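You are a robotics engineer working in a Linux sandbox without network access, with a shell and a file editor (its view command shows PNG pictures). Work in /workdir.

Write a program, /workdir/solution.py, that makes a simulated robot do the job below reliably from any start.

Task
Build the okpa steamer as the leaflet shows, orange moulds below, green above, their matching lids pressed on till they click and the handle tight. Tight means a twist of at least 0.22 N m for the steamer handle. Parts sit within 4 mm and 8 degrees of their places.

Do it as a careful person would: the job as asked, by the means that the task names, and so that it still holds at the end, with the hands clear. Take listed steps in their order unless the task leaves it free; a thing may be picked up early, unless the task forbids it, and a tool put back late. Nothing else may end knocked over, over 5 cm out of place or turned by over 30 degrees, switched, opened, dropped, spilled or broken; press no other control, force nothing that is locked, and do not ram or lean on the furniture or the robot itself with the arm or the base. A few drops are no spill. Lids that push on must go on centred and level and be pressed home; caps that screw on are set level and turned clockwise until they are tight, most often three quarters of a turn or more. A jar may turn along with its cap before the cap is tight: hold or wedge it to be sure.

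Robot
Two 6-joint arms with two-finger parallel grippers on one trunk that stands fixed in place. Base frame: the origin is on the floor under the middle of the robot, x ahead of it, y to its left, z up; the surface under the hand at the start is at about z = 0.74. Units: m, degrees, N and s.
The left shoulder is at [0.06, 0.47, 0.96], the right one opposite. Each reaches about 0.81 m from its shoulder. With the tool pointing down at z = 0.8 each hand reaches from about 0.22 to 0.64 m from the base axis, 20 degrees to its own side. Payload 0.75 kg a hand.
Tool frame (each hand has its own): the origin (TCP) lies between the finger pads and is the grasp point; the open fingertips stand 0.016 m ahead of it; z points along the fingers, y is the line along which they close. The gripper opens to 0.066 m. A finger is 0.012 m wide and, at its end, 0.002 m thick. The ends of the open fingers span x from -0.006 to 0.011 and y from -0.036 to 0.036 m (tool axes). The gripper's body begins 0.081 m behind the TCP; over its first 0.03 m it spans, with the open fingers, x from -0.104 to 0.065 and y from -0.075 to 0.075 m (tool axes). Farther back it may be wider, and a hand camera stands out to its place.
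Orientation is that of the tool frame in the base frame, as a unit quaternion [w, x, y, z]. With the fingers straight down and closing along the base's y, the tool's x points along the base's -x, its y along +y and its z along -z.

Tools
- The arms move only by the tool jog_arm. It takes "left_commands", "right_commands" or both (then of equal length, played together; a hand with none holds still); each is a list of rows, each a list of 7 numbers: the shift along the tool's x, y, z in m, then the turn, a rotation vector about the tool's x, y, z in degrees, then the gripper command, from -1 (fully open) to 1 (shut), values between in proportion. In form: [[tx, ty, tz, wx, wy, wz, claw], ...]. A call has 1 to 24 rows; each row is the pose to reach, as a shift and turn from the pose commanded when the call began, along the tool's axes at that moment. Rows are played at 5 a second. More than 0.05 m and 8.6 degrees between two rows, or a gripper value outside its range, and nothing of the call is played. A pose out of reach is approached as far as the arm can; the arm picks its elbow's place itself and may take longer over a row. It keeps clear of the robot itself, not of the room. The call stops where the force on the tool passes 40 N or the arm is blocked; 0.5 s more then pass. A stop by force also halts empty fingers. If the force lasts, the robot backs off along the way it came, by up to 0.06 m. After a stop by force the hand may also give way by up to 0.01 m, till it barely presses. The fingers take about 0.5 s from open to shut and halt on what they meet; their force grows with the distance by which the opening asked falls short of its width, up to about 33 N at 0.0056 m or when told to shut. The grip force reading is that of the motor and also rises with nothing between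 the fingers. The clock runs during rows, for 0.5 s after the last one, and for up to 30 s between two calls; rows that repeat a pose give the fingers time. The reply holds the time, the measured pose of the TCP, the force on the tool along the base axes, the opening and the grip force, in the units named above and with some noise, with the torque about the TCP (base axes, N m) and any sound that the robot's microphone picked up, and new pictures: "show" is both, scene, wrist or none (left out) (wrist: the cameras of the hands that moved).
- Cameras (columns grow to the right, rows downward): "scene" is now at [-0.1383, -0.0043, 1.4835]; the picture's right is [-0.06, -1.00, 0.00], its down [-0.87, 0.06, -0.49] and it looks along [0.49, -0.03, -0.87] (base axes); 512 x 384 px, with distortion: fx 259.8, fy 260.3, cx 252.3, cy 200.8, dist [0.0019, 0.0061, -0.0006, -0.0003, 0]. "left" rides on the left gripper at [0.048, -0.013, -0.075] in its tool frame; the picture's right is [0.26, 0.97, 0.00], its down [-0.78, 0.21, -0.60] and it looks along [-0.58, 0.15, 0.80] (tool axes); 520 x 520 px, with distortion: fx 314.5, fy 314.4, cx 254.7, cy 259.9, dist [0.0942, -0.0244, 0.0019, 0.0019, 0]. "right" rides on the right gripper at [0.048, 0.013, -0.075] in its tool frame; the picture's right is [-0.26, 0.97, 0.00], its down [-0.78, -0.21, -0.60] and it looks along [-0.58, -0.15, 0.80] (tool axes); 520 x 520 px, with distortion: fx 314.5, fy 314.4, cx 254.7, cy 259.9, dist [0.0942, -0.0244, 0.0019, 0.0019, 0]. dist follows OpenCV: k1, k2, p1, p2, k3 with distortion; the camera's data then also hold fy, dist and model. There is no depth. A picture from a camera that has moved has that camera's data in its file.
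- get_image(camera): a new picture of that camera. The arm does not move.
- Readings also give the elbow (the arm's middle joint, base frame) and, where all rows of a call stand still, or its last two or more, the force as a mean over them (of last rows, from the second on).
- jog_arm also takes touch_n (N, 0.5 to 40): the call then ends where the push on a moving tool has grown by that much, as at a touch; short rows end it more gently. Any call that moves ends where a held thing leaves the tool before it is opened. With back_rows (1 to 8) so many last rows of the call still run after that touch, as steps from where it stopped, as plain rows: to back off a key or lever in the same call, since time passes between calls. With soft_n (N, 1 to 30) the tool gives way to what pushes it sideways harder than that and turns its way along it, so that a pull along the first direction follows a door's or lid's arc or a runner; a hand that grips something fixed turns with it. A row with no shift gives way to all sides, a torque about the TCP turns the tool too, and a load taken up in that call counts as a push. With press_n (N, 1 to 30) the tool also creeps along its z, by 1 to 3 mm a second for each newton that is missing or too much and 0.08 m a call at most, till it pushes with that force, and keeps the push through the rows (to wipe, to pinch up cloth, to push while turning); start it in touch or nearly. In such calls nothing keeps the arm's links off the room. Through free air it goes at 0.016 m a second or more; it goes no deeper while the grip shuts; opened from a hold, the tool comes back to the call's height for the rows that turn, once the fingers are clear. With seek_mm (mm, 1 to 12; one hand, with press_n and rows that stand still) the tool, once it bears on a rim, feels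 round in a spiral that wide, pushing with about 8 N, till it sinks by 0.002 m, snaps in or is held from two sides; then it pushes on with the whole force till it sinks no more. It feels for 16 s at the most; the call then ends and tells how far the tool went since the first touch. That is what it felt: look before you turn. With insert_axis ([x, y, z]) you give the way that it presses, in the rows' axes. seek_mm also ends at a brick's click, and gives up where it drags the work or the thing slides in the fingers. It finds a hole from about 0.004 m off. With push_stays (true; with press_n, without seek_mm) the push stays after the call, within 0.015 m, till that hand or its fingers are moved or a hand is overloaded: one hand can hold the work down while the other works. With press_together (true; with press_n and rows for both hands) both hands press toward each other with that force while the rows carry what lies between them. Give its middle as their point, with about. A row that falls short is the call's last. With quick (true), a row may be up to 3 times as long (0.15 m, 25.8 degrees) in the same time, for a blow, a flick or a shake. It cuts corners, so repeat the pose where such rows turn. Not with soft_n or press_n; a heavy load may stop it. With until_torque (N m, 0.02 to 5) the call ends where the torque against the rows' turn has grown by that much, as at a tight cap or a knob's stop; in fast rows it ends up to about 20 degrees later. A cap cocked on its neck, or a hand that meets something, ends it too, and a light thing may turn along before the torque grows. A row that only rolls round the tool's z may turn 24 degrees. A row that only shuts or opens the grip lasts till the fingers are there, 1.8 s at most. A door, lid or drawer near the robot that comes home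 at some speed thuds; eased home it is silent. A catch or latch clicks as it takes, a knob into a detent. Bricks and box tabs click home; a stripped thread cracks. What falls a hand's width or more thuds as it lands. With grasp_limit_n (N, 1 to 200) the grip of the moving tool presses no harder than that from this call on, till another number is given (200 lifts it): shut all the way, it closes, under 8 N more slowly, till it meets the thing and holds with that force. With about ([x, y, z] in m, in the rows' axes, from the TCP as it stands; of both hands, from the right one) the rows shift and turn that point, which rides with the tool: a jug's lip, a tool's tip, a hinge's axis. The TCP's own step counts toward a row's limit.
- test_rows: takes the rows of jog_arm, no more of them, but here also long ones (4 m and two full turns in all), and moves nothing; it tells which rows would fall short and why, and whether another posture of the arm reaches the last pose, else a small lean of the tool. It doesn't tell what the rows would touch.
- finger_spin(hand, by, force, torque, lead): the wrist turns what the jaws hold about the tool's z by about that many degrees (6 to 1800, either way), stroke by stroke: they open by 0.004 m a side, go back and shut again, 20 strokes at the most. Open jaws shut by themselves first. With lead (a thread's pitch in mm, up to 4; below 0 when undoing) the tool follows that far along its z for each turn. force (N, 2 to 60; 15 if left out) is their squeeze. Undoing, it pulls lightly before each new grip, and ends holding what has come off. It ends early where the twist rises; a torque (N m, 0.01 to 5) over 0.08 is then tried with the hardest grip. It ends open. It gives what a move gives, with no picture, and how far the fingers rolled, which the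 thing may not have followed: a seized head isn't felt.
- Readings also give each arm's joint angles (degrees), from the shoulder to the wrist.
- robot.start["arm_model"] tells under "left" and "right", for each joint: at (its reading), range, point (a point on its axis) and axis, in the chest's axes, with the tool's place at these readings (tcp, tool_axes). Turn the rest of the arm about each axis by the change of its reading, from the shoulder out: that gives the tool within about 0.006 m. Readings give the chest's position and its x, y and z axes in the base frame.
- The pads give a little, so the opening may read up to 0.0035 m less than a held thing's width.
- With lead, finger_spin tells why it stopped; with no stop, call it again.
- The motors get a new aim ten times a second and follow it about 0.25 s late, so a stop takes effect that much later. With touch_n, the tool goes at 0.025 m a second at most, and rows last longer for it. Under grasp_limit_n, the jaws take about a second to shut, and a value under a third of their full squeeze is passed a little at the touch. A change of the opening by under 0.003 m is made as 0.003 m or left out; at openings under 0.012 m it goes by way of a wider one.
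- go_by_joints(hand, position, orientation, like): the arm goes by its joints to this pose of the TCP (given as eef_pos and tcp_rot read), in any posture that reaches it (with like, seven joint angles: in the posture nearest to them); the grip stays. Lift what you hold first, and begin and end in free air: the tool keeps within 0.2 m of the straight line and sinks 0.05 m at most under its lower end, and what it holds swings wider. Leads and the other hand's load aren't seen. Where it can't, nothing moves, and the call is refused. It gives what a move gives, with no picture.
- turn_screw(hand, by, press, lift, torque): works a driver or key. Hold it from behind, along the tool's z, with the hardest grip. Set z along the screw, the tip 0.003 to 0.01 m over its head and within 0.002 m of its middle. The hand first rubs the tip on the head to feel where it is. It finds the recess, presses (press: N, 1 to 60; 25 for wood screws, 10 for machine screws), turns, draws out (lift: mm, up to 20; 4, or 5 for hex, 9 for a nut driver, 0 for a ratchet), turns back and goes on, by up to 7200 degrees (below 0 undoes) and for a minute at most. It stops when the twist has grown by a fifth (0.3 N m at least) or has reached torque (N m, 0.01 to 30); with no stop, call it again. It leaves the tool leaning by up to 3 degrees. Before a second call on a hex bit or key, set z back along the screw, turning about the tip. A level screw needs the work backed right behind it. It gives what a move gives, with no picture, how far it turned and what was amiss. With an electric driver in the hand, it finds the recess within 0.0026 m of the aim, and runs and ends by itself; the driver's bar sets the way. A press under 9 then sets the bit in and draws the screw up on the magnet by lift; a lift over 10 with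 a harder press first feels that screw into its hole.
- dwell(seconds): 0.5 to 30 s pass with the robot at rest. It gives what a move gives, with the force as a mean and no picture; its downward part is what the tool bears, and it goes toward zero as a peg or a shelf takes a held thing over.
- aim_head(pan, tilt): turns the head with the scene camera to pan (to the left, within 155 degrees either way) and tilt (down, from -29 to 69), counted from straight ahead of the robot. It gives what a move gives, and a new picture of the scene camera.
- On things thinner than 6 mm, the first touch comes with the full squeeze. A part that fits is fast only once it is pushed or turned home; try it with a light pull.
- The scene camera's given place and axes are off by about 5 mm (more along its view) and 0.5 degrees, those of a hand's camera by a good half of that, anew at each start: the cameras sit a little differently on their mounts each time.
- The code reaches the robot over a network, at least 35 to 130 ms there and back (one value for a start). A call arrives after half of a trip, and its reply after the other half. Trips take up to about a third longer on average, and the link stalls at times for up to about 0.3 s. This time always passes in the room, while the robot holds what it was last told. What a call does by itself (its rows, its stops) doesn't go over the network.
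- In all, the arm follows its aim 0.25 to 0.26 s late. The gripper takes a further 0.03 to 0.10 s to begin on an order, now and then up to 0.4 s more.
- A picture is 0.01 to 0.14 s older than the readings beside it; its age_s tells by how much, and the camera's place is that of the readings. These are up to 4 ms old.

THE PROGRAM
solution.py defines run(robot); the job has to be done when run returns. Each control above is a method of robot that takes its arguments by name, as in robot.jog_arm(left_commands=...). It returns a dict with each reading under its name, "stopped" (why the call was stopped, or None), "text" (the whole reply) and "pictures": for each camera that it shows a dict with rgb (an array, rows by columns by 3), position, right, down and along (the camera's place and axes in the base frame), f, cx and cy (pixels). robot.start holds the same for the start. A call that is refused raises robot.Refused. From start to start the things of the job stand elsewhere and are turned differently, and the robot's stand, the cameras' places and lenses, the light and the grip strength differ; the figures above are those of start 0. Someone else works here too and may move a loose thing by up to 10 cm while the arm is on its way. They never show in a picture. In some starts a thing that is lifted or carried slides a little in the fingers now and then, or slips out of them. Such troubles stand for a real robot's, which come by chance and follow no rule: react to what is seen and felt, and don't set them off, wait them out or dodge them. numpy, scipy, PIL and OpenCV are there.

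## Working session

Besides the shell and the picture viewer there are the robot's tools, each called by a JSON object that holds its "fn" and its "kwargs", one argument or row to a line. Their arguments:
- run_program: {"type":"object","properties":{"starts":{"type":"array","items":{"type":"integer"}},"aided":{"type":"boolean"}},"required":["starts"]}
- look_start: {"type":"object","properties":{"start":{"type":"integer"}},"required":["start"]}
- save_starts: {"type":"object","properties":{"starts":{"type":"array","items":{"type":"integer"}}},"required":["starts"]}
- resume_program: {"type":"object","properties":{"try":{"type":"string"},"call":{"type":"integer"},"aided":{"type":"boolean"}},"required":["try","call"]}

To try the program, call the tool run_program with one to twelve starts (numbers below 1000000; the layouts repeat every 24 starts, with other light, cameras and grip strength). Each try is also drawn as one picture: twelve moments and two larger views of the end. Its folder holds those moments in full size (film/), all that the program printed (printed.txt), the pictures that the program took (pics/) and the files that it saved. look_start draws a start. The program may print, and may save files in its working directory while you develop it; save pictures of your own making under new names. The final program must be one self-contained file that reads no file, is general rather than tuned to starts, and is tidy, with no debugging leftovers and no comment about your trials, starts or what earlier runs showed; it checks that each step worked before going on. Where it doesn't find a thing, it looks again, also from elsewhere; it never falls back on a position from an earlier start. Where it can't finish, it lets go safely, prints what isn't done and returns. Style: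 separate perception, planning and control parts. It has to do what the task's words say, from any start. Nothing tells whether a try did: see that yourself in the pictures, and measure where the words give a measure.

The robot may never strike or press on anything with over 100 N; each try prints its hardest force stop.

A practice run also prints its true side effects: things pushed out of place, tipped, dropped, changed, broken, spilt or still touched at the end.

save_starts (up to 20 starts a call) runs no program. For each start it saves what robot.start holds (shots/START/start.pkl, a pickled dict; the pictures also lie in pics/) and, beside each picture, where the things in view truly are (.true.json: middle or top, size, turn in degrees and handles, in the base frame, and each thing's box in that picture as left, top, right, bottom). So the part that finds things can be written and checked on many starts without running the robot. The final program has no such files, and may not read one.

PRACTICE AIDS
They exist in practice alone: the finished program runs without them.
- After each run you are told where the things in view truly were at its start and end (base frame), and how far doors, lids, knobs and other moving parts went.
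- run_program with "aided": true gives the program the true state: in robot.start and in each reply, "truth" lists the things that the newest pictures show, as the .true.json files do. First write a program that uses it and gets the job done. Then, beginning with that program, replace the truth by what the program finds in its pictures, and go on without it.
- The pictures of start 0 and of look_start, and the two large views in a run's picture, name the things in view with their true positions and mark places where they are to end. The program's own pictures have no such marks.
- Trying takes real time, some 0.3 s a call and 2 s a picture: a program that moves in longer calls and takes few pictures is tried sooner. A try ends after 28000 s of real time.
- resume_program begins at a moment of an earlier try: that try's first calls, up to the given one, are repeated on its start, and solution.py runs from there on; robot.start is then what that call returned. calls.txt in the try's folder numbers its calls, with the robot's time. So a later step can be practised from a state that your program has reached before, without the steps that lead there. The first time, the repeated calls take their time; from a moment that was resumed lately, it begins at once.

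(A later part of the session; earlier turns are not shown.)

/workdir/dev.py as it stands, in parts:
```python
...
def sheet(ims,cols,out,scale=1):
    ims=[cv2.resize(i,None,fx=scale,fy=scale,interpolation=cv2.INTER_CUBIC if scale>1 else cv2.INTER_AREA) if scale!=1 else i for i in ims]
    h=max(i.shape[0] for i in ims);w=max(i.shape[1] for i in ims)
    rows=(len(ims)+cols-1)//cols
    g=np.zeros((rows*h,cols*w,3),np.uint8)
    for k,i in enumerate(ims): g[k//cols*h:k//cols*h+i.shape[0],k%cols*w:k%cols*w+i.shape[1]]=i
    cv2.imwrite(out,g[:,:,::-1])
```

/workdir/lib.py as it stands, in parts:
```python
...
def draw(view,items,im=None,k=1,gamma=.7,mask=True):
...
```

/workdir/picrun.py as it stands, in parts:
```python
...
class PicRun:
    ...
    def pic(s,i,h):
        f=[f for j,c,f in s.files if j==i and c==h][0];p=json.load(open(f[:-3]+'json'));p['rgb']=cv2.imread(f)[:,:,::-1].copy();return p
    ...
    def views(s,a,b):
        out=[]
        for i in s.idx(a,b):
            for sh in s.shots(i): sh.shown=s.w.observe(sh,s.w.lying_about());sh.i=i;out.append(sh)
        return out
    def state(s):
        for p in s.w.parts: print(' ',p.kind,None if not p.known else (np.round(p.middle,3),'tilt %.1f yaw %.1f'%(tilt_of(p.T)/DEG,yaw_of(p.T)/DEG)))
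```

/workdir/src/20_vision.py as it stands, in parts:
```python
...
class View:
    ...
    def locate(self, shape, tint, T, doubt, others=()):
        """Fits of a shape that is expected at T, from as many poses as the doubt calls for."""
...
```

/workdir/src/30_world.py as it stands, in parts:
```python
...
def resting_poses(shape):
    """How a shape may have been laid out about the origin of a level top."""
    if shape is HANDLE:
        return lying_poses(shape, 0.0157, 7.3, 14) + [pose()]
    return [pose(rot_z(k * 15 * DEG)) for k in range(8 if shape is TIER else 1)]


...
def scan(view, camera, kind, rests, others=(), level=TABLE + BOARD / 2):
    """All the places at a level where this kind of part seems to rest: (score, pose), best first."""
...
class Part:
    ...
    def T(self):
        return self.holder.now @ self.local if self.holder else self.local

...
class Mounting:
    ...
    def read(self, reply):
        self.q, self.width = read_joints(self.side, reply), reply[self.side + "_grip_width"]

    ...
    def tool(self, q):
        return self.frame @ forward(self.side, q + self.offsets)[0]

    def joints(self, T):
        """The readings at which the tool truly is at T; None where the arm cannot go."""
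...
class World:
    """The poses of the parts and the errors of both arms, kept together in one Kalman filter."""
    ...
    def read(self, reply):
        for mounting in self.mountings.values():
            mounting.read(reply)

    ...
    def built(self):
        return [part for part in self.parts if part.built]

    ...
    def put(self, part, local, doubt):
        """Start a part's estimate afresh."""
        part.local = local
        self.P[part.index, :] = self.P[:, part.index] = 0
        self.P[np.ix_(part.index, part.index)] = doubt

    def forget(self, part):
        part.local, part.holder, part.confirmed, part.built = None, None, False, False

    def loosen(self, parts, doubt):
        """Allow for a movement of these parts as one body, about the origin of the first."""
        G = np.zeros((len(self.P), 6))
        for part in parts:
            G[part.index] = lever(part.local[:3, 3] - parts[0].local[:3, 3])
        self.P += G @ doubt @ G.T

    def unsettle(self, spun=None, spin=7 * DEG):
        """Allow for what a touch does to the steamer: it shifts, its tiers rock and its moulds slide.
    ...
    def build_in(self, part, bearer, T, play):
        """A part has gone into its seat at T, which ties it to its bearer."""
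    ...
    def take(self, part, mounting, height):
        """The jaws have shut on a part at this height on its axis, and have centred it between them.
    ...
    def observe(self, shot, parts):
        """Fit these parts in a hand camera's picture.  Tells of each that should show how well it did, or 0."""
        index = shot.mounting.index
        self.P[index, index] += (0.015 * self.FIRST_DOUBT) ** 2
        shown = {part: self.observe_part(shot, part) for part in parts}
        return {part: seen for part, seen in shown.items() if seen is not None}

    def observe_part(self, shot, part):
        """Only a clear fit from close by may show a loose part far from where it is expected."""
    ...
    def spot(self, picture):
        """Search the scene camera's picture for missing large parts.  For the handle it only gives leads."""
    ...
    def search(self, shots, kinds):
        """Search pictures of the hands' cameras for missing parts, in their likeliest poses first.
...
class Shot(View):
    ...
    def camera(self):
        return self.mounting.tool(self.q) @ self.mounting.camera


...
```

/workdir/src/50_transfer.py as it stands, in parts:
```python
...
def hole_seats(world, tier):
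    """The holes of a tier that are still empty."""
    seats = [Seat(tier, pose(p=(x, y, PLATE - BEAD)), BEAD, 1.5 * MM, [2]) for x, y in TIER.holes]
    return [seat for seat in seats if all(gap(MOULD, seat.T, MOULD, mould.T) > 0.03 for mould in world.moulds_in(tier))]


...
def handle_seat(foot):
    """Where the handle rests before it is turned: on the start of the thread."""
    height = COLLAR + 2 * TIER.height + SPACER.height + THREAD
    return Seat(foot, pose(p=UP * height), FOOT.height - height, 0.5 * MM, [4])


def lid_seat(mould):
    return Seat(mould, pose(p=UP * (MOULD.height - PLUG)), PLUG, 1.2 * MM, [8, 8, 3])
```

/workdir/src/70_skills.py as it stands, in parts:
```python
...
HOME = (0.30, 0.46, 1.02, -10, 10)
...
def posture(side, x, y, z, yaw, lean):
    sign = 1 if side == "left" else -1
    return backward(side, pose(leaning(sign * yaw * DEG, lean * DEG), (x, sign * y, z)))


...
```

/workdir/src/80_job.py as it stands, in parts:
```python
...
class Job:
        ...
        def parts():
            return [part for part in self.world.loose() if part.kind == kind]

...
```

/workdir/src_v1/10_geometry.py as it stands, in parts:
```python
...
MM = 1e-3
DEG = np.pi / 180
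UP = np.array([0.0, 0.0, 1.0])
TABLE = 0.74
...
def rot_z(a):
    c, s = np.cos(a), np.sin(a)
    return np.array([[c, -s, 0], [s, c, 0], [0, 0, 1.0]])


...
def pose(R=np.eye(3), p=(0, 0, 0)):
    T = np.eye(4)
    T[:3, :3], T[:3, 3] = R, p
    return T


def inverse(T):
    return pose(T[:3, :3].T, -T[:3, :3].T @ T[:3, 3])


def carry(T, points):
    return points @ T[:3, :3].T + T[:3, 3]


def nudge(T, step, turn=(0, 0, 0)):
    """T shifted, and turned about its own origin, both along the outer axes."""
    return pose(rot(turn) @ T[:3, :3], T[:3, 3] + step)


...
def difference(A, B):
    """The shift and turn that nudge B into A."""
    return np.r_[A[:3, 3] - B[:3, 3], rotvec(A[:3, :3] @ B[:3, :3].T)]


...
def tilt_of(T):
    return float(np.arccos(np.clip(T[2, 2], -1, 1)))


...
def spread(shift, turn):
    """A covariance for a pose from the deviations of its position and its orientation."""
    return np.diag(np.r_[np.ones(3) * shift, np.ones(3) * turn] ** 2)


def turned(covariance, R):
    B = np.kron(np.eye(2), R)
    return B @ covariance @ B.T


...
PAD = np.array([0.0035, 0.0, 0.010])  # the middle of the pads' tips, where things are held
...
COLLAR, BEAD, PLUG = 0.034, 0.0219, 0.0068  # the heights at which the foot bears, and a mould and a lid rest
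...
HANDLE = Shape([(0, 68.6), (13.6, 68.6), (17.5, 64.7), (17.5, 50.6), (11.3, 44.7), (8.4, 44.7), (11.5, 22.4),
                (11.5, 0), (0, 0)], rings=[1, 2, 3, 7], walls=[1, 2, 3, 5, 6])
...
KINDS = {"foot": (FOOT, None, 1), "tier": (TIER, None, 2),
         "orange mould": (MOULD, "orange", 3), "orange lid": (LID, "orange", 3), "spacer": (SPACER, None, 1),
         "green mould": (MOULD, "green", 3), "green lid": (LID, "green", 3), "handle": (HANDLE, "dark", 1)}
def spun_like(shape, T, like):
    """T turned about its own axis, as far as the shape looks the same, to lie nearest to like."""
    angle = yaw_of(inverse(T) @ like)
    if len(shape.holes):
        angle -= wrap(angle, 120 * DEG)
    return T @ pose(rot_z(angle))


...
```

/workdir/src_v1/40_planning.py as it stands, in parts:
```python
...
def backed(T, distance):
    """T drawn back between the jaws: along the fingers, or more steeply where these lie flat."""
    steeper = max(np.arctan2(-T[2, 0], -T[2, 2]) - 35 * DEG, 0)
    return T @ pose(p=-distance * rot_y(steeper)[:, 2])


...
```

```bash
cd /workdir; cat src/50_transfer.py | sed -n 1,175p; grep -n "def viewpoint" -A22 src/*.py; ls runs | tail -40 | tr '\n' ' '; ls runs/034_start324/pics | grep png | head -40 | tr '\n' ' '
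```

```text
# ---- Grips and transfers -----------------------------------------------------------------------------

class Hold:
    """Where on its axis a shape is gripped, its width there, and how the hand may slant from the axis.

    A slant is a lean in the plane between the jaws, and a roll out of it.  The rough slants serve only
    to get hold of a part that lies awkwardly, and to put it down again.
    """

    LEANS = (0, 15, 25, 35, 40, 45, 50, 55, 60, 70, 80, 90, 135, -25, -45, -60, -90)

    def __init__(self, height, width, weight, lean, rough_lean, roll):
        self.height, self.width, self.weight = height * MM, width * MM, weight
        slants = [(angle, 0) for angle in self.LEANS if abs(angle) <= lean]
        rough = itertools.product(np.arange(30, rough_lean + 1, 4), np.arange(-roll, roll + 1, 10))
        self.slants, self.rough = np.array(slants) * DEG, np.array(slants + list(rough)) * DEG
        self.opening = min(self.width + 0.022, FULL_OPENING)
        self.release = min(self.width + 0.014, FULL_OPENING)

    def fits(self, width):
        return -0.005 < width - self.width < 0.003

    def tool(self, spin, lean, roll=0):
        R = rot_z(spin) @ rot([roll, 0, 0]) @ leaning(0, lean)
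        return pose(R, UP * self.height - R @ PAD)


HOLDS = {TIER: Hold(16, 26, 1.5, 55, 54, 0), MOULD: Hold(37, 54.1, 0.3, 135, 70, 0),
         LID: Hold(19.8, 17.5, 0.1, 50, 74, 10), SPACER: Hold(37, 22, 0.4, 90, 146, 10),
         HANDLE: Hold(57.5, 35, 0.4, 90, 146, 20)}
SPINS = np.arange(24) * 15 * DEG
RELAY_COST = 5.0  # a part goes by way of the table where the direct way costs this much more


class Seat:
    """Where a part belongs: over a point of the part that bears it, or on the table.

    The part is lined up within the play, goes straight down from the entry height, and is pressed home
    by the pushes, each on top of the last.
    """

    def __init__(self, bearer, offset, entry, play, pushes, like=None):
        self.bearer, self.offset, self.entry, self.play, self.pushes = bearer, offset, entry, play, pushes
        self.like = like

    @property
    def T(self):
        if self.bearer is None:
            return self.offset
        R = rot_between(UP, self.bearer.T[:3, 2]) @ rot_z(yaw_of(self.like.T if self.like else self.offset))
        return pose(R, (self.bearer.T @ self.offset)[:3, 3])


def levelled(T):
    """The pose of a lying part, spun about its axis so that its y is level."""
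    if tilt_of(T) < 45 * DEG or tilt_of(T) > 135 * DEG:
        return T
    return T @ pose(rot_z(np.arctan2(T[2, 1], T[2, 0])))


def stance_cost(mounting, room, T, lift):
    """How ill a pose of the tool suits gripping or releasing, with the ways up and back from it."""
    if T[2, 2] > -0.3 or abs(T[2, 1]) > 0.5 or mounting.joints(T) is None:
        return np.inf
    ways = (T, backed(T, 0.06), raised(T, lift))
    cost = max(strain(mounting.joints(way)) for way in ways)
    if cost > 8:
        return np.inf
    clear = min(room.clearance(way) for way in ways + (backed(T, 0.025), raised(T, lift / 2)))
    return cost + (max(0.009 - clear, 0) / 0.004) ** 2 if clear > -0.002 else np.inf


def stances(world, side, part, T, slants, opening, lift):
    """The cost of holding a part at T, for each slant and spin of the hand."""
    hold, T = HOLDS[part.shape], levelled(T)
    room = Room(world, side, opening, [part], floor=min(lowest(part.shape, T), TABLE + BOARD))
    return np.array([[stance_cost(world.mountings[side], room, T @ hold.tool(spin, *slant), lift) for spin in SPINS]
                     for slant in slants]) + slants ** 2 @ [[0.3], [20]]


def pick_stances(world, side, part, T):
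    return stances(world, side, part, T, HOLDS[part.shape].slants, HOLDS[part.shape].opening, 0.04)


def put_stances(world, side, part, seat):
    return stances(world, side, part, seat.T, HOLDS[part.shape].slants, HOLDS[part.shape].release, seat.entry + 0.02)


def rough_stances(world, side, part):
    return stances(world, side, part, part.T, HOLDS[part.shape].rough, HOLDS[part.shape].opening, 0.04)


def linked(shape, picks, puts):
    """The cost of each grip for a carry: the hand may spin between as far as the part looks the same."""
    period = 8 if len(shape.holes) else 1
    return picks + np.tile(puts.reshape(len(puts), -1, period).min(axis=1), len(SPINS) // period)


def plan_grip(world, side, part, seat):
    """The best pose of the tool, in the part's frame, for taking it to a seat, or with no seat just for
    getting hold of it.  None if there is none."""
    hold = HOLDS[part.shape]
    if seat:
        costs = linked(part.shape, pick_stances(world, side, part, part.T), put_stances(world, side, part, seat))
    else:
        costs = rough_stances(world, side, part)
    i, j = np.unravel_index(costs.argmin(), costs.shape)
    if np.isinf(costs[i, j]):
        return None
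    return inverse(part.T) @ levelled(part.T) @ hold.tool(SPINS[j], *hold.rough[i])


def plan_reach(world, part):
    """The arm that best gets hold of a part in any way: (cost, side)."""
    return min((rough_stances(world, side, part).min(), side) for side in SIDES)


def plan_spin(world, part, seat):
    """How a held part is best spun about its axis in its seat: (cost, spin)."""
    room = Room(world, part.holder.side, HOLDS[part.shape].release, floor=TABLE)
    tools = {spin: seat.T @ pose(rot_z(spin)) @ inverse(part.local)
             for spin in np.arange(0, 360, 120 if len(part.shape.holes) else 5) * DEG}
    return min((stance_cost(part.holder, room, T, seat.entry + 0.02), spin) for spin, T in tools.items())


def plan_next(world, parts, seats):
    """Match parts to seats.  Gives the part to go first, its seat, the arm to take it there, and what that
    costs more than with the part lying well.  A part that lies astray on the steamer goes before the others."""
    parts = [part for part in parts if norm((part.middle - world.foot.middle)[:2]) < FOOT.radius] or parts
    picks = {(part, side): pick_stances(world, side, part, part.T) for part in parts for side in SIDES}
    puts = {(seat, side): put_stances(world, side, parts[0], seat) for seat in seats for side in SIDES}
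    best = {(part, seat): min((linked(part.shape, picks[part, side], puts[seat, side]).min(), side) for side in SIDES)
            for part in parts for seat in seats}
    count = min(len(parts), len(seats))
    matches = [list(zip(some, order)) for some in itertools.combinations(parts, count)
               for order in itertools.permutations(seats, count)]
    match = min(matches, key=lambda pairs: sum(min(best[pair][0], RELAY_COST + 5) for pair in pairs))
    part, seat = min(match, key=lambda pair: best[pair][0])
    cost, side = best[part, seat]
    return part, seat, side, cost - min(20, *(puts[seat, side].min() for side in SIDES))


def shut_in(world, part):
    """Whether the growing steamer is going to keep the hands from a part."""
    later = world.foreseen(part)
    return (all(pick_stances(later, side, part, part.T).min() > 4 for side in SIDES)
            and plan_reach(later, part)[0] > plan_reach(world, part)[0] + 3)


def blocker(world, part):
    """A loose part that keeps the hands from this one and can be taken away; else None."""
    for other in world.loose():
        cleared = copy.copy(world)
        cleared.parts = [rest for rest in world.parts if rest is not other]
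        if (other is not part and norm(other.middle - part.middle) < 0.22
                and np.isfinite(plan_reach(cleared, part)[0] + plan_reach(world, other)[0])):
            return other
    return None


def table_spots(shape, parts):
    """Places for a shape on the table: (point, distance from the farther shoulder, gap to each of the parts)."""
    surfaces = [carry(part.T, part.shape.surface) for part in parts]
    for x, y in itertools.product(np.arange(SURE_TABLE + 0.63 * shape.size, 0.63 - shape.size, 0.02),
                                  np.arange(-0.5, 0.51, 0.02)):
        spot = np.array([x, y, TABLE])
        gaps = np.array([np.hypot(*(points - spot).T[:2]).min() for points in surfaces]) - shape.size
        yield spot, max(norm((spot - SHOULDER[side])[:2]) for side in SIDES), gaps


def free_spots(world, part, bare):
    """Free places on the table, well within the reach of both arms: (cost, point), the best first."""
    others, chosen = [other for other in world.lying_about() if other is not part], []
src/40_planning.py:100:def viewpoint(mounting, room, point, distance, yaw, lean):
src/40_planning.py-101-    """A posture from which the hand's camera sees the point just below the fingertips."""
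src/40_planning.py-102-    sight = mounting.camera[:3, :3] @ unit(np.array([0, -0.3, 1]))
src/40_planning.py-103-    options = []
src/40_planning.py-104-    for turn, tip, farther in itertools.product(np.arange(-60, 61, 15) * DEG, np.arange(-30, 31, 10) * DEG,
src/40_planning.py-105-                                                (0, 0.04, 0.08, 0.13)):
src/40_planning.py-106-        R = leaning(yaw + turn, lean + tip)
src/40_planning.py-107-        T = pose(R, point - R @ (mounting.camera[:3, 3] + sight * (distance + farther)))
src/40_planning.py-108-        q = mounting.joints(T)
src/40_planning.py-109-        options.append((0.3 * strain(q) + (turn / 0.5) ** 2 + (tip / 0.35) ** 2 + 8 * farther, T, q))
src/40_planning.py-110-    for _, T, q in sorted(options, key=lambda option: option[0]):
src/40_planning.py-111-        if q is not None and room.clearance(T) > 0.03:
src/40_planning.py-112-            return q
src/40_planning.py-113-    return None
src/40_planning.py-114-
src/40_planning.py-115-
src/40_planning.py-116-def bearing(side, point):
src/40_planning.py-117-    """The yaw from an arm's shoulder to a point."""
src/40_planning.py-118-    x, y, _ = point - SHOULDER[side]
src/40_planning.py-119-    return np.arctan2(y, x)
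src/40_planning.py-120-
027_start251 028_start252 029_start251 030_start251 031_start264 031_start265 031_start267 031_start269 031_start270 031_start272 031_start274 031_start275 031_start276 031_start277 031_start281 031_start286 032_start290 032_start292 032_start295 032_start297 032_start302 032_start303 032_start304 032_start306 032_start307 032_start308 032_start309 032_start311 034_start312 034_start313 034_start315 034_start316 034_start317 034_start318 034_start320 034_start322 034_start323 034_start324 034_start334 034_start335 000_left.png 000_right.png 000_scene.png 003_scene.png 007_left.png 010_left.png 012_left.png 015_left.png 018_left.png 020_left.png 023_left.png 025_left.png 028_left.png 036_right.png 039_right.png 041_right.png 044_right.png 047_right.png 049_right.png 052_right.png 054_right.png 057_right.png 066_right.png 068_right.png 071_right.png 079_left.png 085_left.png 090_scene.png 095_left.png 102_left.png 105_left.png 112_left.png 118_left.png 118_right.png 124_left.png 124_right.png 135_left.png 135_right.png 138_left.png 144_left.png 
```

```bash
cd /workdir; export OMP_NUM_THREADS=1 OPENBLAS_NUM_THREADS=1; cat > t50.py <<'E'
from picrun import *
t=time.time()
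R=PicRun('034_start324');w=R.w
w.spot(R.pic(3,'scene'))
shots=R.views(7,71)
w.search(shots,KINDS);R.state();print(time.time()-t)
R.views(7,71)
pickle.dump(w,open('/tmp/w_324.pkl','wb'))
foot=w.foot
for i in (579,583,586,589):
    for sh in R.shots(i):
        print(i,[(round(s,2),np.round(T[:3,3],3)) for s,T in scan(sh,sh.camera,'green lid',[pose()],level=.872)][:4])
E
python t50.py; ls runs/034_start324/pics | grep png | tr '\n' ' '
```

```text
  foot (array([0.46, 0.06, 0.82]), 'tilt 0.1 yaw -0.5')
  tier (array([0.53, 0.4 , 0.76]), 'tilt 0.2 yaw 32.7')
  tier (array([ 0.53, -0.36,  0.76]), 'tilt 0.3 yaw -6.5')
  orange mould (array([0.33, 0.36, 0.77]), 'tilt 0.1 yaw 0.5')
  orange mould (array([0.3 , 0.28, 0.77]), 'tilt 0.9 yaw -20.0')
  orange mould (array([0.33, 0.51, 0.77]), 'tilt 23.5 yaw 7.8')
  orange lid (array([0.56, 0.25, 0.76]), 'tilt 0.6 yaw -1.3')
  orange lid (array([0.31, 0.1 , 0.75]), 'tilt 0.1 yaw -2.2')
  orange lid (array([0.38, 0.21, 0.76]), 'tilt 20.8 yaw -2.6')
  spacer (array([0.61, 0.12, 0.77]), 'tilt 0.4 yaw 0.2')
  green mould (array([ 0.3 , -0.11,  0.77]), 'tilt 0.5 yaw 3.3')
  green mould (array([ 0.34, -0.36,  0.77]), 'tilt 1.4 yaw 6.3')
  green mould (array([ 0.26, -0.23,  0.77]), 'tilt 16.2 yaw -1.7')
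  green lid (array([ 0.64, -0.03,  0.75]), 'tilt 0.3 yaw 0.4')
  green lid (array([ 0.53, -0.1 ,  0.76]), 'tilt 0.3 yaw 0.8')
  green lid (array([ 0.31, -0.02,  0.75]), 'tilt 0.1 yaw 6.0')
  handle (array([ 0.43, -0.05,  0.75]), 'tilt 82.3 yaw 136.0')
187.98932719230652
579 [(np.float64(0.59), array([0.41, 0.1 , 0.87])), (np.float64(0.56), array([0.52, 0.08, 0.87])), (np.float64(0.51), array([0.44, 0.  , 0.87])), (np.float64(0.22), array([0.75, 0.17, 0.87]))]
583 [(np.float64(0.61), array([0.51, 0.08, 0.87])), (np.float64(0.6), array([0.44, 0.  , 0.87])), (np.float64(0.55), array([0.41, 0.1 , 0.87])), (np.float64(0.3), array([0.49, 0.1 , 0.86]))]
586 [(np.float64(0.58), array([0.44, 0.  , 0.87])), (np.float64(0.57), array([0.52, 0.08, 0.87])), (np.float64(0.46), array([0.41, 0.1 , 0.87])), (np.float64(0.29), array([0.54, 0.1 , 0.87]))]
589 [(np.float64(0.59), array([0.51, 0.08, 0.87])), (np.float64(0.58), array([0.41, 0.1 , 0.87])), (np.float64(0.25), array([ 0.43, -0.03,  0.87])), (np.float64(0.19), array([0.52, 0.11, 0.87]))]
000_left.png 000_right.png 000_scene.png 003_scene.png 007_left.png 010_left.png 012_left.png 015_left.png 018_left.png 020_left.png 023_left.png 025_left.png 028_left.png 036_right.png 039_right.png 041_right.png 044_right.png 047_right.png 049_right.png 052_right.png 054_right.png 057_right.png 066_right.png 068_right.png 071_right.png 079_left.png 085_left.png 090_scene.png 095_left.png 102_left.png 105_left.png 112_left.png 118_left.png 118_right.png 124_left.png 124_right.png 135_left.png 135_right.png 138_left.png 144_left.png 147_left.png 147_right.png 151_left.png 151_right.png 161_left.png 161_right.png 164_left.png 169_left.png 172_left.png 172_right.png 176_left.png 176_right.png 186_left.png 186_right.png 190_left.png 195_left.png 204_left.png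 204_right.png 207_left.png 207_right.png 218_left.png 218_right.png 222_left.png 228_left.png 231_left.png 231_right.png 234_left.png 234_right.png 246_left.png 246_right.png 248_left.png 253_left.png 257_left.png 257_right.png 261_left.png 261_right.png 272_left.png 272_right.png 276_left.png 283_left.png 287_left.png 287_right.png 293_left.png 293_right.png 304_left.png 304_right.png 307_left.png 311_left.png 313_right.png 316_right.png 319_left.png 325_left.png 329_left.png 329_right.png 332_left.png 332_right.png 342_left.png 342_right.png 346_right.png 351_right.png 357_left.png 357_right.png 362_left.png 362_right.png 372_left.png 372_right.png 378_left.png 383_left.png 387_left.png 387_right.png 390_left.png 390_right.png 401_left.png 401_right.png 403_right.png 409_right.png 415_left.png 415_right.png 419_left.png 419_right.png 429_left.png 429_right.png 432_right.png 437_right.png 443_left.png 443_right.png 446_left.png 446_right.png 456_left.png 456_right.png 459_right.png 465_right.png 469_left.png 469_right.png 472_left.png 472_right.png 483_left.png 483_right.png 488_left.png 493_left.png 498_left.png 498_right.png 503_left.png 503_right.png 514_left.png 514_right.png 517_right.png 522_right.png 529_left.png 529_right.png 531_left.png 531_right.png 543_left.png 543_right.png 545_left.png 548_left.png 550_right.png 554_right.png 557_left.png 579_left.png 583_left.png 586_right.png 589_right.png 592_left.png 599_left.png 603_left.png 603_right.png 606_left.png 606_right.png 617_left.png 617_right.png 620_left.png 620_right.png 625_left.png 627_left.png 630_left.png 630_right.png 636_left.png 638_left.png 641_left.png 641_right.png 646_left.png 648_left.png 651_left.png 651_right.png 657_left.png 659_left.png 662_left.png 662_right.png 667_left.png 669_left.png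 672_left.png 672_right.png 678_left.png 680_left.png 683_left.png 683_right.png 
```

```bash
cd /workdir; export OMP_NUM_THREADS=1 OPENBLAS_NUM_THREADS=1; cat > t51.py <<'E'
from picrun import *
np.set_printoptions(precision=3,suppress=True,linewidth=220)
R=PicRun('034_start324');R.w=w=pickle.load(open('/tmp/w_324.pkl','rb'))
for p in w.parts: p.shape=KINDS[p.kind][0]
foot,lower,upper=w.parts[:3];foot.built=True
K=lambda k:[p for p in w.parts if p.kind==k]
sh,=R.shots(583);L=[T[:3,3] for s,T in scan(sh,sh.camera,'green lid',[pose()],level=.872)][:3]
c=np.mean(L,axis=0);yaw=np.angle(sum(np.exp(3j*np.arctan2(*(l-c)[1::-1])) for l in L))/3
print(c,foot.T[:3,3],yaw/DEG)
foot.local=pose(p=np.r_[c[:2],foot.T[2,3]]);w.loosen([foot],spread(np.array([4,4,.5])*MM,0))
def setp(p,T,bearer):
    w.put(p,T,spread(4*MM,2*DEG));p.confirmed=True;w.build_in(p,bearer,T,.6*MM)
z=foot.T[2,3]
setp(lower,pose(rot_z(yaw),np.r_[c[:2],z+COLLAR]),foot)
setp(K('spacer')[0],pose(p=np.r_[c[:2],z+COLLAR+.025]),foot)
setp(upper,pose(rot_z(yaw),np.r_[c[:2],z+COLLAR+.075]),foot)
for tier,col in((lower,'orange'),(upper,'green')):
    for m,l,s in zip(K(col+' mould'),K(col+' lid'),hole_seats(w,tier)):
        setp(m,s.T,tier);setp(l,lid_seat(m).T,m)
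w.unsettle(spun=upper)
for sh in R.views(579,589): print(sh.i,{p.kind[:9]+str(p.index[0]//6-6):round(float(q),2) for p,q in sh.shown.items()})
h=K('handle')[0];print('handle',h.middle,tilt_of(h.T)/DEG)
pickle.dump(w,open('/tmp/w_324b.pkl','wb'))
E
python t51.py; cat > t52.py <<'E'
from picrun import *
import lib
np.set_printoptions(precision=3,suppress=True,linewidth=220)
R=PicRun('034_start324');R.w=w=pickle.load(open('/tmp/w_324b.pkl','rb'))
for p in w.parts: p.shape=KINDS[p.kind][0]
foot=w.foot;h=w.parts[-1];m=w.mountings['left'];ims=[];seat=handle_seat(foot)
def nt(*a):
    if a[0]=='cand' and a[1]=='handle': print('     cand q %.2f share %.2f/%.2f'%a[2:5],np.round(a[5]/[MM,MM,MM,DEG,DEG,DEG],1),'surprise %.0f'%a[6])
World.observe_part.__globals__['note']=nt
def look(i,parts,width={}):
    for sh in R.shots(i,width,home=False)[::-1]:
        r=w.observe(sh,parts);print(i,sh.mounting.side,{p.kind[:9]+str(p.index[0]//6-6):round(float(q),2) for p,q in r.items()},'| miss',np.round(difference(spun_like(HANDLE,h.T,seat.T),seat.T)/[MM,MM,MM,DEG,DEG,DEG],1),'tilt %.1f'%(tilt_of(h.T)/DEG))
        ims.append(draw(sh,[(HANDLE,inverse(sh.camera)@h.T)]))
w.loosen([h], spread(np.array([2, 2, 1]) * MM, 2 * DEG));w.mountings['right'].q=posture('right',*HOME)
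look(592,[h],{'left':.057})
q=R.q(599,'left');T=m.tool(q);T=nudge(T,np.array([0,0,carry(h.T,UP*.0575)[2]-carry(T,PAD)[2]]));m.q=m.joints(T);print('pad off',(carry(T,PAD)-carry(h.T,UP*.0575))/MM,'lean',np.arccos(-T[2,2])/DEG, 'axis in tool',T[:3,:3].T@h.T[:3,2])
w.take(h,m,.0575)
look(599,[h],{'left':.034})
for i in(603,606): look(i,w.built()+[h],{'left':.034})
sheet(ims,3,'/tmp/s.png',1)
E
python t52.py
```

```text
[0.456 0.059 0.872] [0.456 0.059 0.741] 16.494080754034222
579 {'foot0': 0.78, 'tier1': 0.85, 'tier2': 0.81, 'orange mo4': 0.62, 'orange mo5': 0.78, 'orange li7': 0.0, 'green mou11': 0.69, 'green mou12': 0.67, 'green lid13': 0.8, 'green lid14': 0.85, 'green lid15': 0.83, 'handle16': 0.0}
583 {'tier1': 0.83, 'tier2': 0.88, 'orange mo4': 0.67, 'orange li7': 0.65, 'green mou10': 0.75, 'green mou11': 0.6, 'green mou12': 0.58, 'green lid13': 0.83, 'green lid14': 0.79, 'green lid15': 0.82}
586 {'tier1': 0.92, 'tier2': 0.85, 'orange mo4': 0.72, 'orange mo5': 0.63, 'orange li7': 0.58, 'green mou10': 0.69, 'green mou11': 0.61, 'green mou12': 0.57, 'green lid13': 0.82, 'green lid14': 0.77, 'green lid15': 0.79, 'handle16': 0.0}
589 {'foot0': 0.81, 'tier1': 0.77, 'tier2': 0.86, 'orange mo5': 0.68, 'orange li8': 0.62, 'green mou10': 0.65, 'green mou12': 0.7, 'green lid13': 0.84, 'green lid14': 0.81, 'green lid15': 0.79}
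handle [ 0.43  -0.05   0.755] 82.3850004590677
592 left {} | miss [  -1.5 -133.  -131.8  -57.3  -59.2   -0. ] tilt 82.4
pad off [ 82.113 226.62    0.   ] lean 27.854007083059823 axis in tool [ 0.178  0.983 -0.034]
599 left {} | miss [ -74.8   15.2 -124.6    7.7  -54.3   -0. ] tilt 54.8
603 right {'foot0': 0.87, 'tier1': 0.93, 'tier2': 0.87, 'orange mo4': 0.66, 'orange mo5': 0.63, 'orange li7': 0.56, 'orange li8': 0.65, 'green mou11': 0.62, 'green mou12': 0.56, 'green lid13': 0.63, 'green lid14': 0.79, 'green lid15': 0.79} | miss [ -37.8    6.   -83.5 -114.   -31.1   -0. ] tilt 118.1
603 left {'green mou10': 0.63, 'green lid13': 0.75, 'green lid15': 0.86} | miss [ -37.5    5.5  -83.4 -114.   -31.2   -0. ] tilt 118.2
606 right {'foot0': 0.87, 'tier1': 0.93, 'tier2': 0.85, 'orange mo4': 0.71, 'orange mo5': 0.61, 'orange li7': 0.65, 'orange li8': 0.64, 'green mou11': 0.65, 'green mou12': 0.56, 'green lid13': 0.0, 'green lid14': 0.8, 'green lid15': 0.78} | miss [ -35.7    3.2  -91.4 -114.2  -30.8   -0. ] tilt 118.3
606 left {'green lid13': 0.75, 'green lid15': 0.87} | miss [ -35.5    3.   -91.3 -114.2  -30.9   -0. ] tilt 118.3
```

View /tmp/s.png

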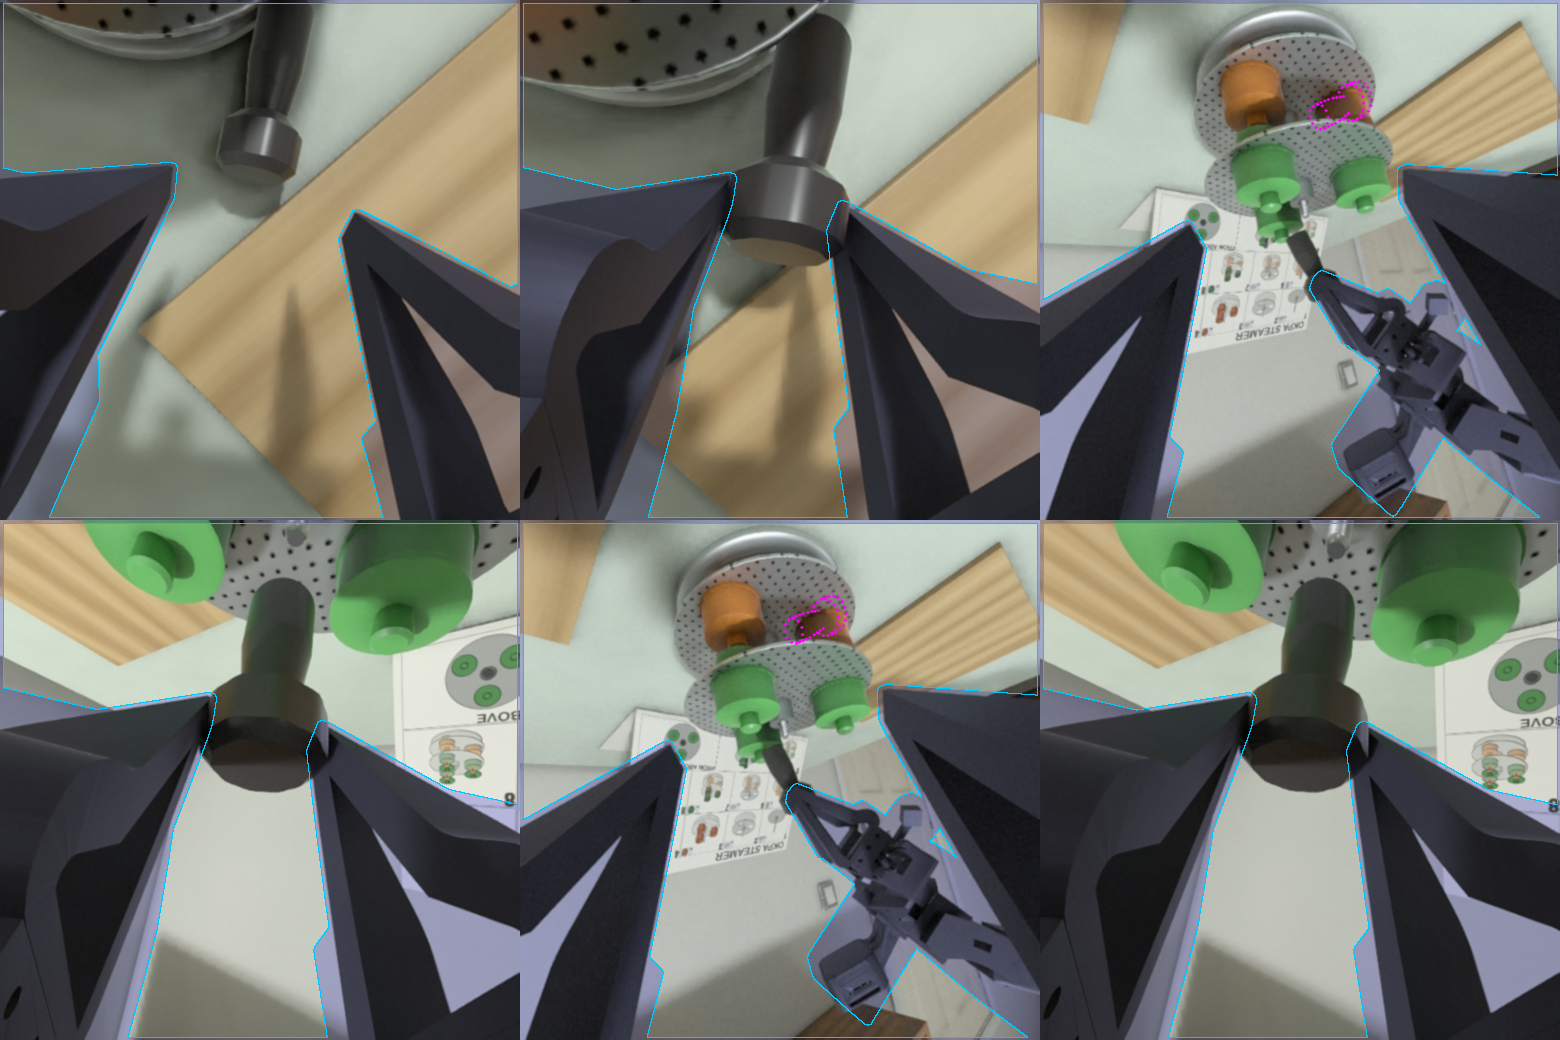

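```bash
cd /workdir; export OMP_NUM_THREADS=1 OPENBLAS_NUM_THREADS=1; python - <<'E'
s=open('t52.py').read()
s=s.replace("look(592,[h],{'left':.057})","""sh,=R.shots(592,{'left':.057},home=False);w.forget(h)
G=backed(m.now,-.06);best=[]
for T in resting_poses(HANDLE)[:-1]+[pose(rot_z(13*DEG))@T for T in resting_poses(HANDLE)[:-1]]:
    T=nudge(T,np.r_[carry(G,PAD)[:2]-carry(T,UP*.0575)[:2],TABLE])
    if abs(T[:3,2]@G[:3,1])<.25:
        best+=[(f.quality,sh.camera@f.T) for f in sh.locate(HANDLE,h.tint,inverse(sh.camera)@T,turned(spread((.004,.004,.002),5*DEG),sh.camera[:3,:3].T))]
q,T=max(best,key=lambda b:b[0]);print('found',q,T[:3,3],tilt_of(T)/DEG);w.put(h,T,spread(2*MM,2*DEG));h.confirmed=True
look(592,[h],{'left':.057})""")
open('t52.py','w').write(s)
E
python t52.py
```

```text
found 0.7238631130500793 [0.454 0.156 0.752] 82.15461274506995
     cand q 0.72 share 0.94/0.94 [-0.3 -0.2 -0.7 -0.3  0.3  0.1] surprise 0
     cand q 0.72 share 0.94/0.94 [-0.3 -0.1 -0.7 -0.3  0.3  0.1] surprise 0
     cand q 0.72 share 0.94/0.94 [-0.3 -0.2 -0.7 -0.3  0.3  0.1] surprise 0
     cand q 0.71 share 0.94/0.94 [-0.  -0.   0.2 -0.1  0.1  0. ] surprise 0
     cand q 0.69 share 0.93/0.94 [ 0.1  0.   0.3 -0.   0.  -0. ] surprise 0
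     cand q 0.36 share 1.00/0.94 [  1.6   3.  -17.9   9.3 -11.9  -1. ] surprise 71
     cand q 0.73 share 0.93/0.94 [ 0.1  0.   0.5  0.1 -0.1 -0. ] surprise 0
     cand q 0.71 share 0.94/0.94 [ 0.1 -0.   0.3 -0.   0.   0. ] surprise 0
     cand q 0.71 share 0.93/0.94 [ 0.  -0.1  0.4 -0.1  0.1  0.1] surprise 0
     cand q 0.73 share 0.93/0.94 [ 0.  -0.   0.3 -0.   0.   0. ] surprise 0
592 left {'handle16': 0.73} | miss [  -2.1   96.5 -130.1  -49.9   65.2   -0. ] tilt 82.1
pad off [-3.392  2.066  0.   ] lean 27.85747093156856 axis in tool [-0.811 -0.002 -0.585]
     cand q 0.44 share 0.77/0.74 [ 1.1  0.6 -8.5  6.5 -8.4 -0. ] surprise 5
     cand q 0.55 share 0.77/0.74 [  1.7   1.7 -10.6   7.6  -9.8  -0.4] surprise 7
     cand q 0.57 share 0.77/0.74 [  1.6   1.7 -10.6   7.6  -9.8  -0.3] surprise 6
     cand q 0.59 share 0.78/0.74 [  1.7   1.7 -10.5   7.6  -9.8  -0.3] surprise 6
     cand q 0.58 share 0.77/0.74 [  1.7   1.6 -10.5   7.6  -9.8  -0.3] surprise 6
     cand q 0.33 share 0.80/0.74 [ 1.6  0.1 -4.1  1.  -1.6  1.5] surprise 2
     cand q 0.30 share 0.75/0.74 [ 1.  -0.1 -0.9  0.2 -0.4  0.3] surprise 0
     cand q 0.42 share 0.76/0.74 [ 0.6 -0.1 -7.9  5.6 -7.3  0.4] surprise 4
     cand q 0.24 share 0.78/0.74 [  1.5   2.  -11.9   7.5  -9.7  -0.4] surprise 6
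     cand q 0.12 share 0.79/0.74 [  1.5   2.4 -13.8   7.5  -9.7  -0.5] surprise 7
     cand q 0.25 share 0.77/0.74 [  1.5   1.9 -11.7   7.4  -9.5  -0.3] surprise 6
     cand q 0.24 share 0.78/0.74 [  1.5   2.  -12.1   7.4  -9.6  -0.3] surprise 6
     cand q 0.35 share 0.80/0.74 [ 1.6  0.1 -4.4  0.9 -1.6  1.6] surprise 3
     cand q 0.32 share 0.76/0.74 [ 1.1  0.3 -3.1  0.6 -0.8  0.3] surprise 1
599 left {'handle16': 0.59} | miss [  -2.8  101.  -112.7  -42.3   55.6   -0. ] tilt 69.8
     cand q 0.29 share 0.63/0.59 [ 9.2 -8.4  2.4 -5.6 -2.8  0. ] surprise 89
     cand q 0.23 share 0.61/0.59 [ 0.2 -0.4  1.2  2.1 -2.6 -0. ] surprise 1
     cand q 0.23 share 0.60/0.59 [ 0.9  0.9  0.5  1.5 -1.1 -0. ] surprise 0
603 right {'foot0': 0.86, 'tier1': 0.93, 'tier2': 0.87, 'orange mo4': 0.71, 'orange mo5': 0.63, 'orange li7': 0.57, 'orange li8': 0.65, 'green mou11': 0.61, 'green mou12': 0.55, 'green lid13': 0.63, 'green lid14': 0.79, 'green lid15': 0.79, 'handle16': 0.0} | miss [-1.4  2.9 23.  -0.   0.2  0. ] tilt 0.2
     cand q 0.20 share 0.84/0.81 [ 1.5  0.   2.1 -1.  -1.4  0. ] surprise 16
     cand q 0.25 share 0.79/0.81 [-2.3  0.6  1.8 -1.4 -1.5  0. ] surprise 17
     cand q 0.20 share 0.79/0.81 [-0.8 -0.2  0.7 -1.  -0.6  0. ] surprise 4
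     cand q 0.24 share 0.77/0.81 [ 2.3 -4.8  2.6 -8.3 -6.5  0. ] surprise 250
     cand q 0.46 share 0.78/0.81 [ 7.2 -7.3  2.4 -8.9 -9.7  0. ] surprise 472
     cand q 0.26 share 0.78/0.81 [ 1.3  0.5  2.5  0.7 -5.2  0. ] surprise 71
     cand q 0.21 share 0.82/0.81 [ 1.4 -0.   2.  -0.9 -1.2  0. ] surprise 15
     cand q 0.31 share 0.82/0.81 [ 1.  -5.   1.7 -6.   0.   0. ] surprise 127
     cand q 0.21 share 0.79/0.81 [-3.4  2.   3.  -1.9 -3.5  0. ] surprise 50
     cand q 0.22 share 0.80/0.81 [-1.1  0.1  1.1 -1.4 -1.   0. ] surprise 7
603 left {'green mou10': 0.61, 'green lid13': 0.75, 'green lid15': 0.86, 'handle16': 0.0} | miss [-1.1  2.5 23.  -0.1  0.2 -0. ] tilt 0.2
     cand q 0.27 share 0.69/0.59 [ 8.3 -7.6  1.9 -0.4  1.1 -0. ] surprise 89
     cand q 0.37 share 0.60/0.59 [ 0.8 -2.2  1.6 -0.7 -2.5  0. ] surprise 7
     cand q 0.36 share 0.60/0.59 [ 1.2 -1.4  1.4 -1.  -1.6  0. ] surprise 5
606 right {'foot0': 0.87, 'tier1': 0.92, 'tier2': 0.87, 'orange mo4': 0.77, 'orange mo5': 0.61, 'orange li7': 0.65, 'orange li8': 0.64, 'green mou11': 0.63, 'green mou12': 0.56, 'green lid13': 0.0, 'green lid14': 0.81, 'green lid15': 0.78, 'handle16': 0.0} | miss [ 0.3  0.3 15.2 -0.2 -0.  -0. ] tilt 0.2
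     cand q 0.24 share 0.82/0.81 [ 0.2 -2.7  1.2 -3.1  0.3 -0. ] surprise 35
     cand q 0.26 share 0.79/0.81 [-1.5 -0.4  1.7 -2.2 -1.8  0. ] surprise 22
     cand q 0.21 share 0.79/0.81 [-0.7 -0.2  0.8 -1.  -0.7  0. ] surprise 4
     cand q 0.59 share 0.77/0.81 [  9.3  -9.4   2.4 -10.5 -10.8   0. ] surprise 711
     cand q 0.26 share 0.76/0.81 [-1.3 -2.9  2.9 -8.  -4.1  0. ] surprise 197
     cand q 0.33 share 0.81/0.81 [-2.1 -3.6  2.4 -6.9  0.8 -0. ] surprise 145
     cand q 0.30 share 0.79/0.81 [ 1.4  0.1  2.6 -0.4 -5.7  0. ] surprise 83
     cand q 0.22 share 0.81/0.81 [-0.5 -2.6  2.  -4.3 -0.9 -0. ] surprise 60
     cand q 0.27 share 0.77/0.81 [-1.4 -1.   2.8 -5.  -4.1  0. ] surprise 106
     cand q 0.22 share 0.80/0.81 [-1.   0.1  1.3 -1.8 -1.7  0. ] surprise 14
606 left {'green lid13': 0.75, 'green lid15': 0.87, 'handle16': 0.0} | miss [ 0.5  0.2 15.3 -0.2 -0.  -0. ] tilt 0.2
```

View /tmp/s.png

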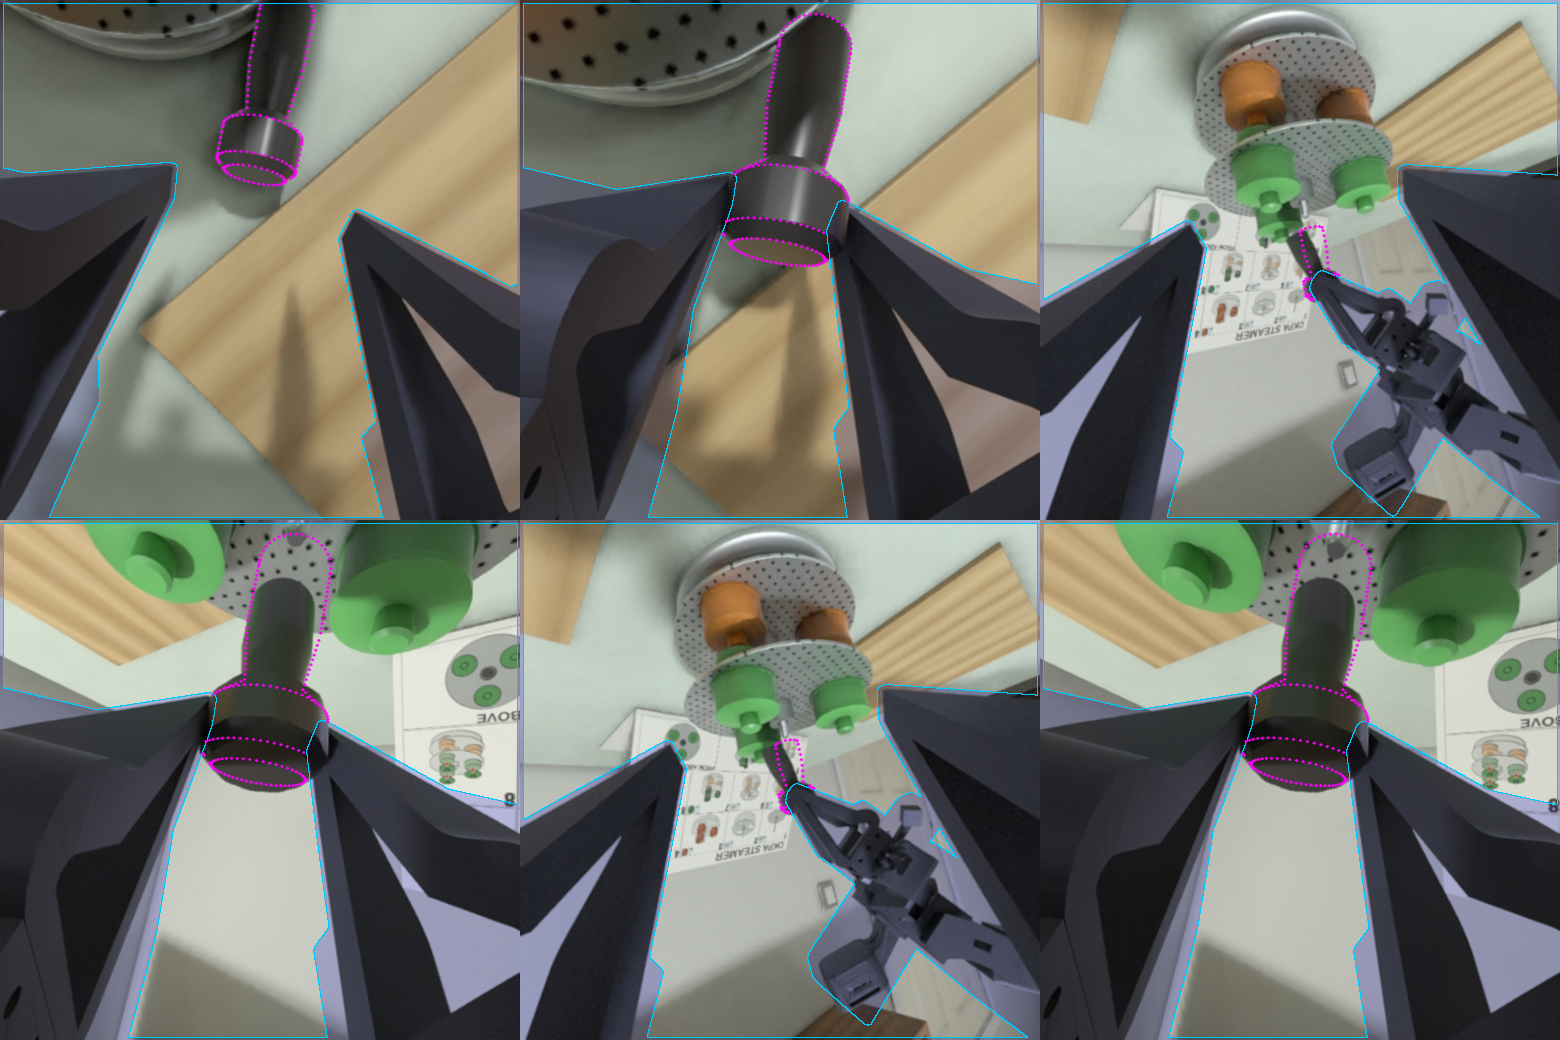

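```bash
cd /workdir; ls -d runs/*/log.pkl | wc -l; ls -d runs/*/log.pkl | cut -d/ -f2 | tr '\n' ' '; grep -n -B3 -A8 "===== handle" runs/031_start264/printed.txt | cut -c1-170| head -40; python - <<'E'
import glob,re,collections
C=collections.Counter();ex=[]
for f in sorted(glob.glob('/workdir/runs/0[23]*/printed.txt')):
    L=open(f).read().split('\n');kind=None;last=None
    for i,l in enumerate(L):
        m=re.search(r'===== (?:then )?(\w+(?: mould| lid)?) ',l)
        if m: kind=m.group(1)
        m=re.search(r'relay (\w+(?: mould| lid)?) ',l)
        if m: kind=m.group(1)
        if '  look' in l: last=l
        for tag in('grip change','hover','entry','released'):
            if re.search(r'(^|\s)'+tag+' ',l) and last and kind:
                miss=f"('{kind}', 0)" in last
                C[kind.split()[-1],tag,miss]+=1
                if miss and kind in('handle','spacer','tier'): ex.append((f.split('/')[3],i,kind,tag,l[:110]))
for k in sorted({k[:2] for k in C}): print(k,C[k+(True,)],'/',C[k+(True,)]+C[k+(False,)])
for e in ex: print(e)
E
```

```text
104
010_start100 010_start101 010_start102 010_start103 010_start104 010_start105 010_start106 010_start107 010_start96 010_start97 010_start98 010_start99 011_start120 011_start121 011_start123 012_start144 012_start147 012_start149 012_start150 012_start161 013_start144 014_start144 015_start144 016_start144 017_start144 019_start168 019_start169 019_start170 019_start171 019_start172 019_start173 019_start174 019_start175 019_start176 019_start177 019_start178 019_start179 020_start180 020_start181 020_start182 020_start183 020_start184 020_start185 020_start186 020_start187 020_start188 020_start189 020_start190 020_start191 021_start187 022_start194 022_start196 022_start199 022_start200 022_start202 022_start203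 022_start204 022_start211 022_start212 022_start213 022_start214 022_start215 023_start216 023_start217 023_start219 023_start221 023_start222 023_start225 023_start229 023_start230 023_start231 023_start232 023_start233 023_start234 024_start219 025_start219 026_start242 026_start244 026_start247 026_start249 026_start250 026_start251 026_start252 026_start256 026_start259 026_start260 026_start261 026_start263 027_start251 028_start252 029_start251 030_start251 031_start264 031_start265 031_start267 031_start269 031_start270 031_start272 031_start274 031_start275 031_start276 031_start277 031_start281 031_start286 
```

```bash
cd /workdir; export OMP_NUM_THREADS=1 OPENBLAS_NUM_THREADS=1; cat runs/031_start264/printed.txt | head -5; ls runs/031_start264; cat src/00* 2>/dev/null | head -60; cat build.py | head -70
```

```text
The steamer is built and its handle is tight.
calls 932 real 3542 cpu 246 MB 221
calls.txt
film
film.png
log.pkl
pics
printed.txt
say.txt
solution.py
"""python build.py final | dev [experiment.py]"""
import sys,glob
s='\n\n\n'.join(open(f).read().strip('\n') for f in sorted(glob.glob('/workdir/src/[0-9]*.py'))).rstrip()+'\n'
if sys.argv[1]=='final': s=''.join(l for l in s.splitlines(True) if not l.rstrip().endswith('# dev') and not l.strip().startswith(('say(','note(')))
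if sys.argv[1]=='dev':
    for f in sys.argv[2:]: s+='\n'+open(f).read()
    s+=open('/workdir/devwrap.py').read()
compile(s,'solution.py','exec');open('/workdir/solution.py','w').write(s);print(len(s.splitlines()),'lines')
```

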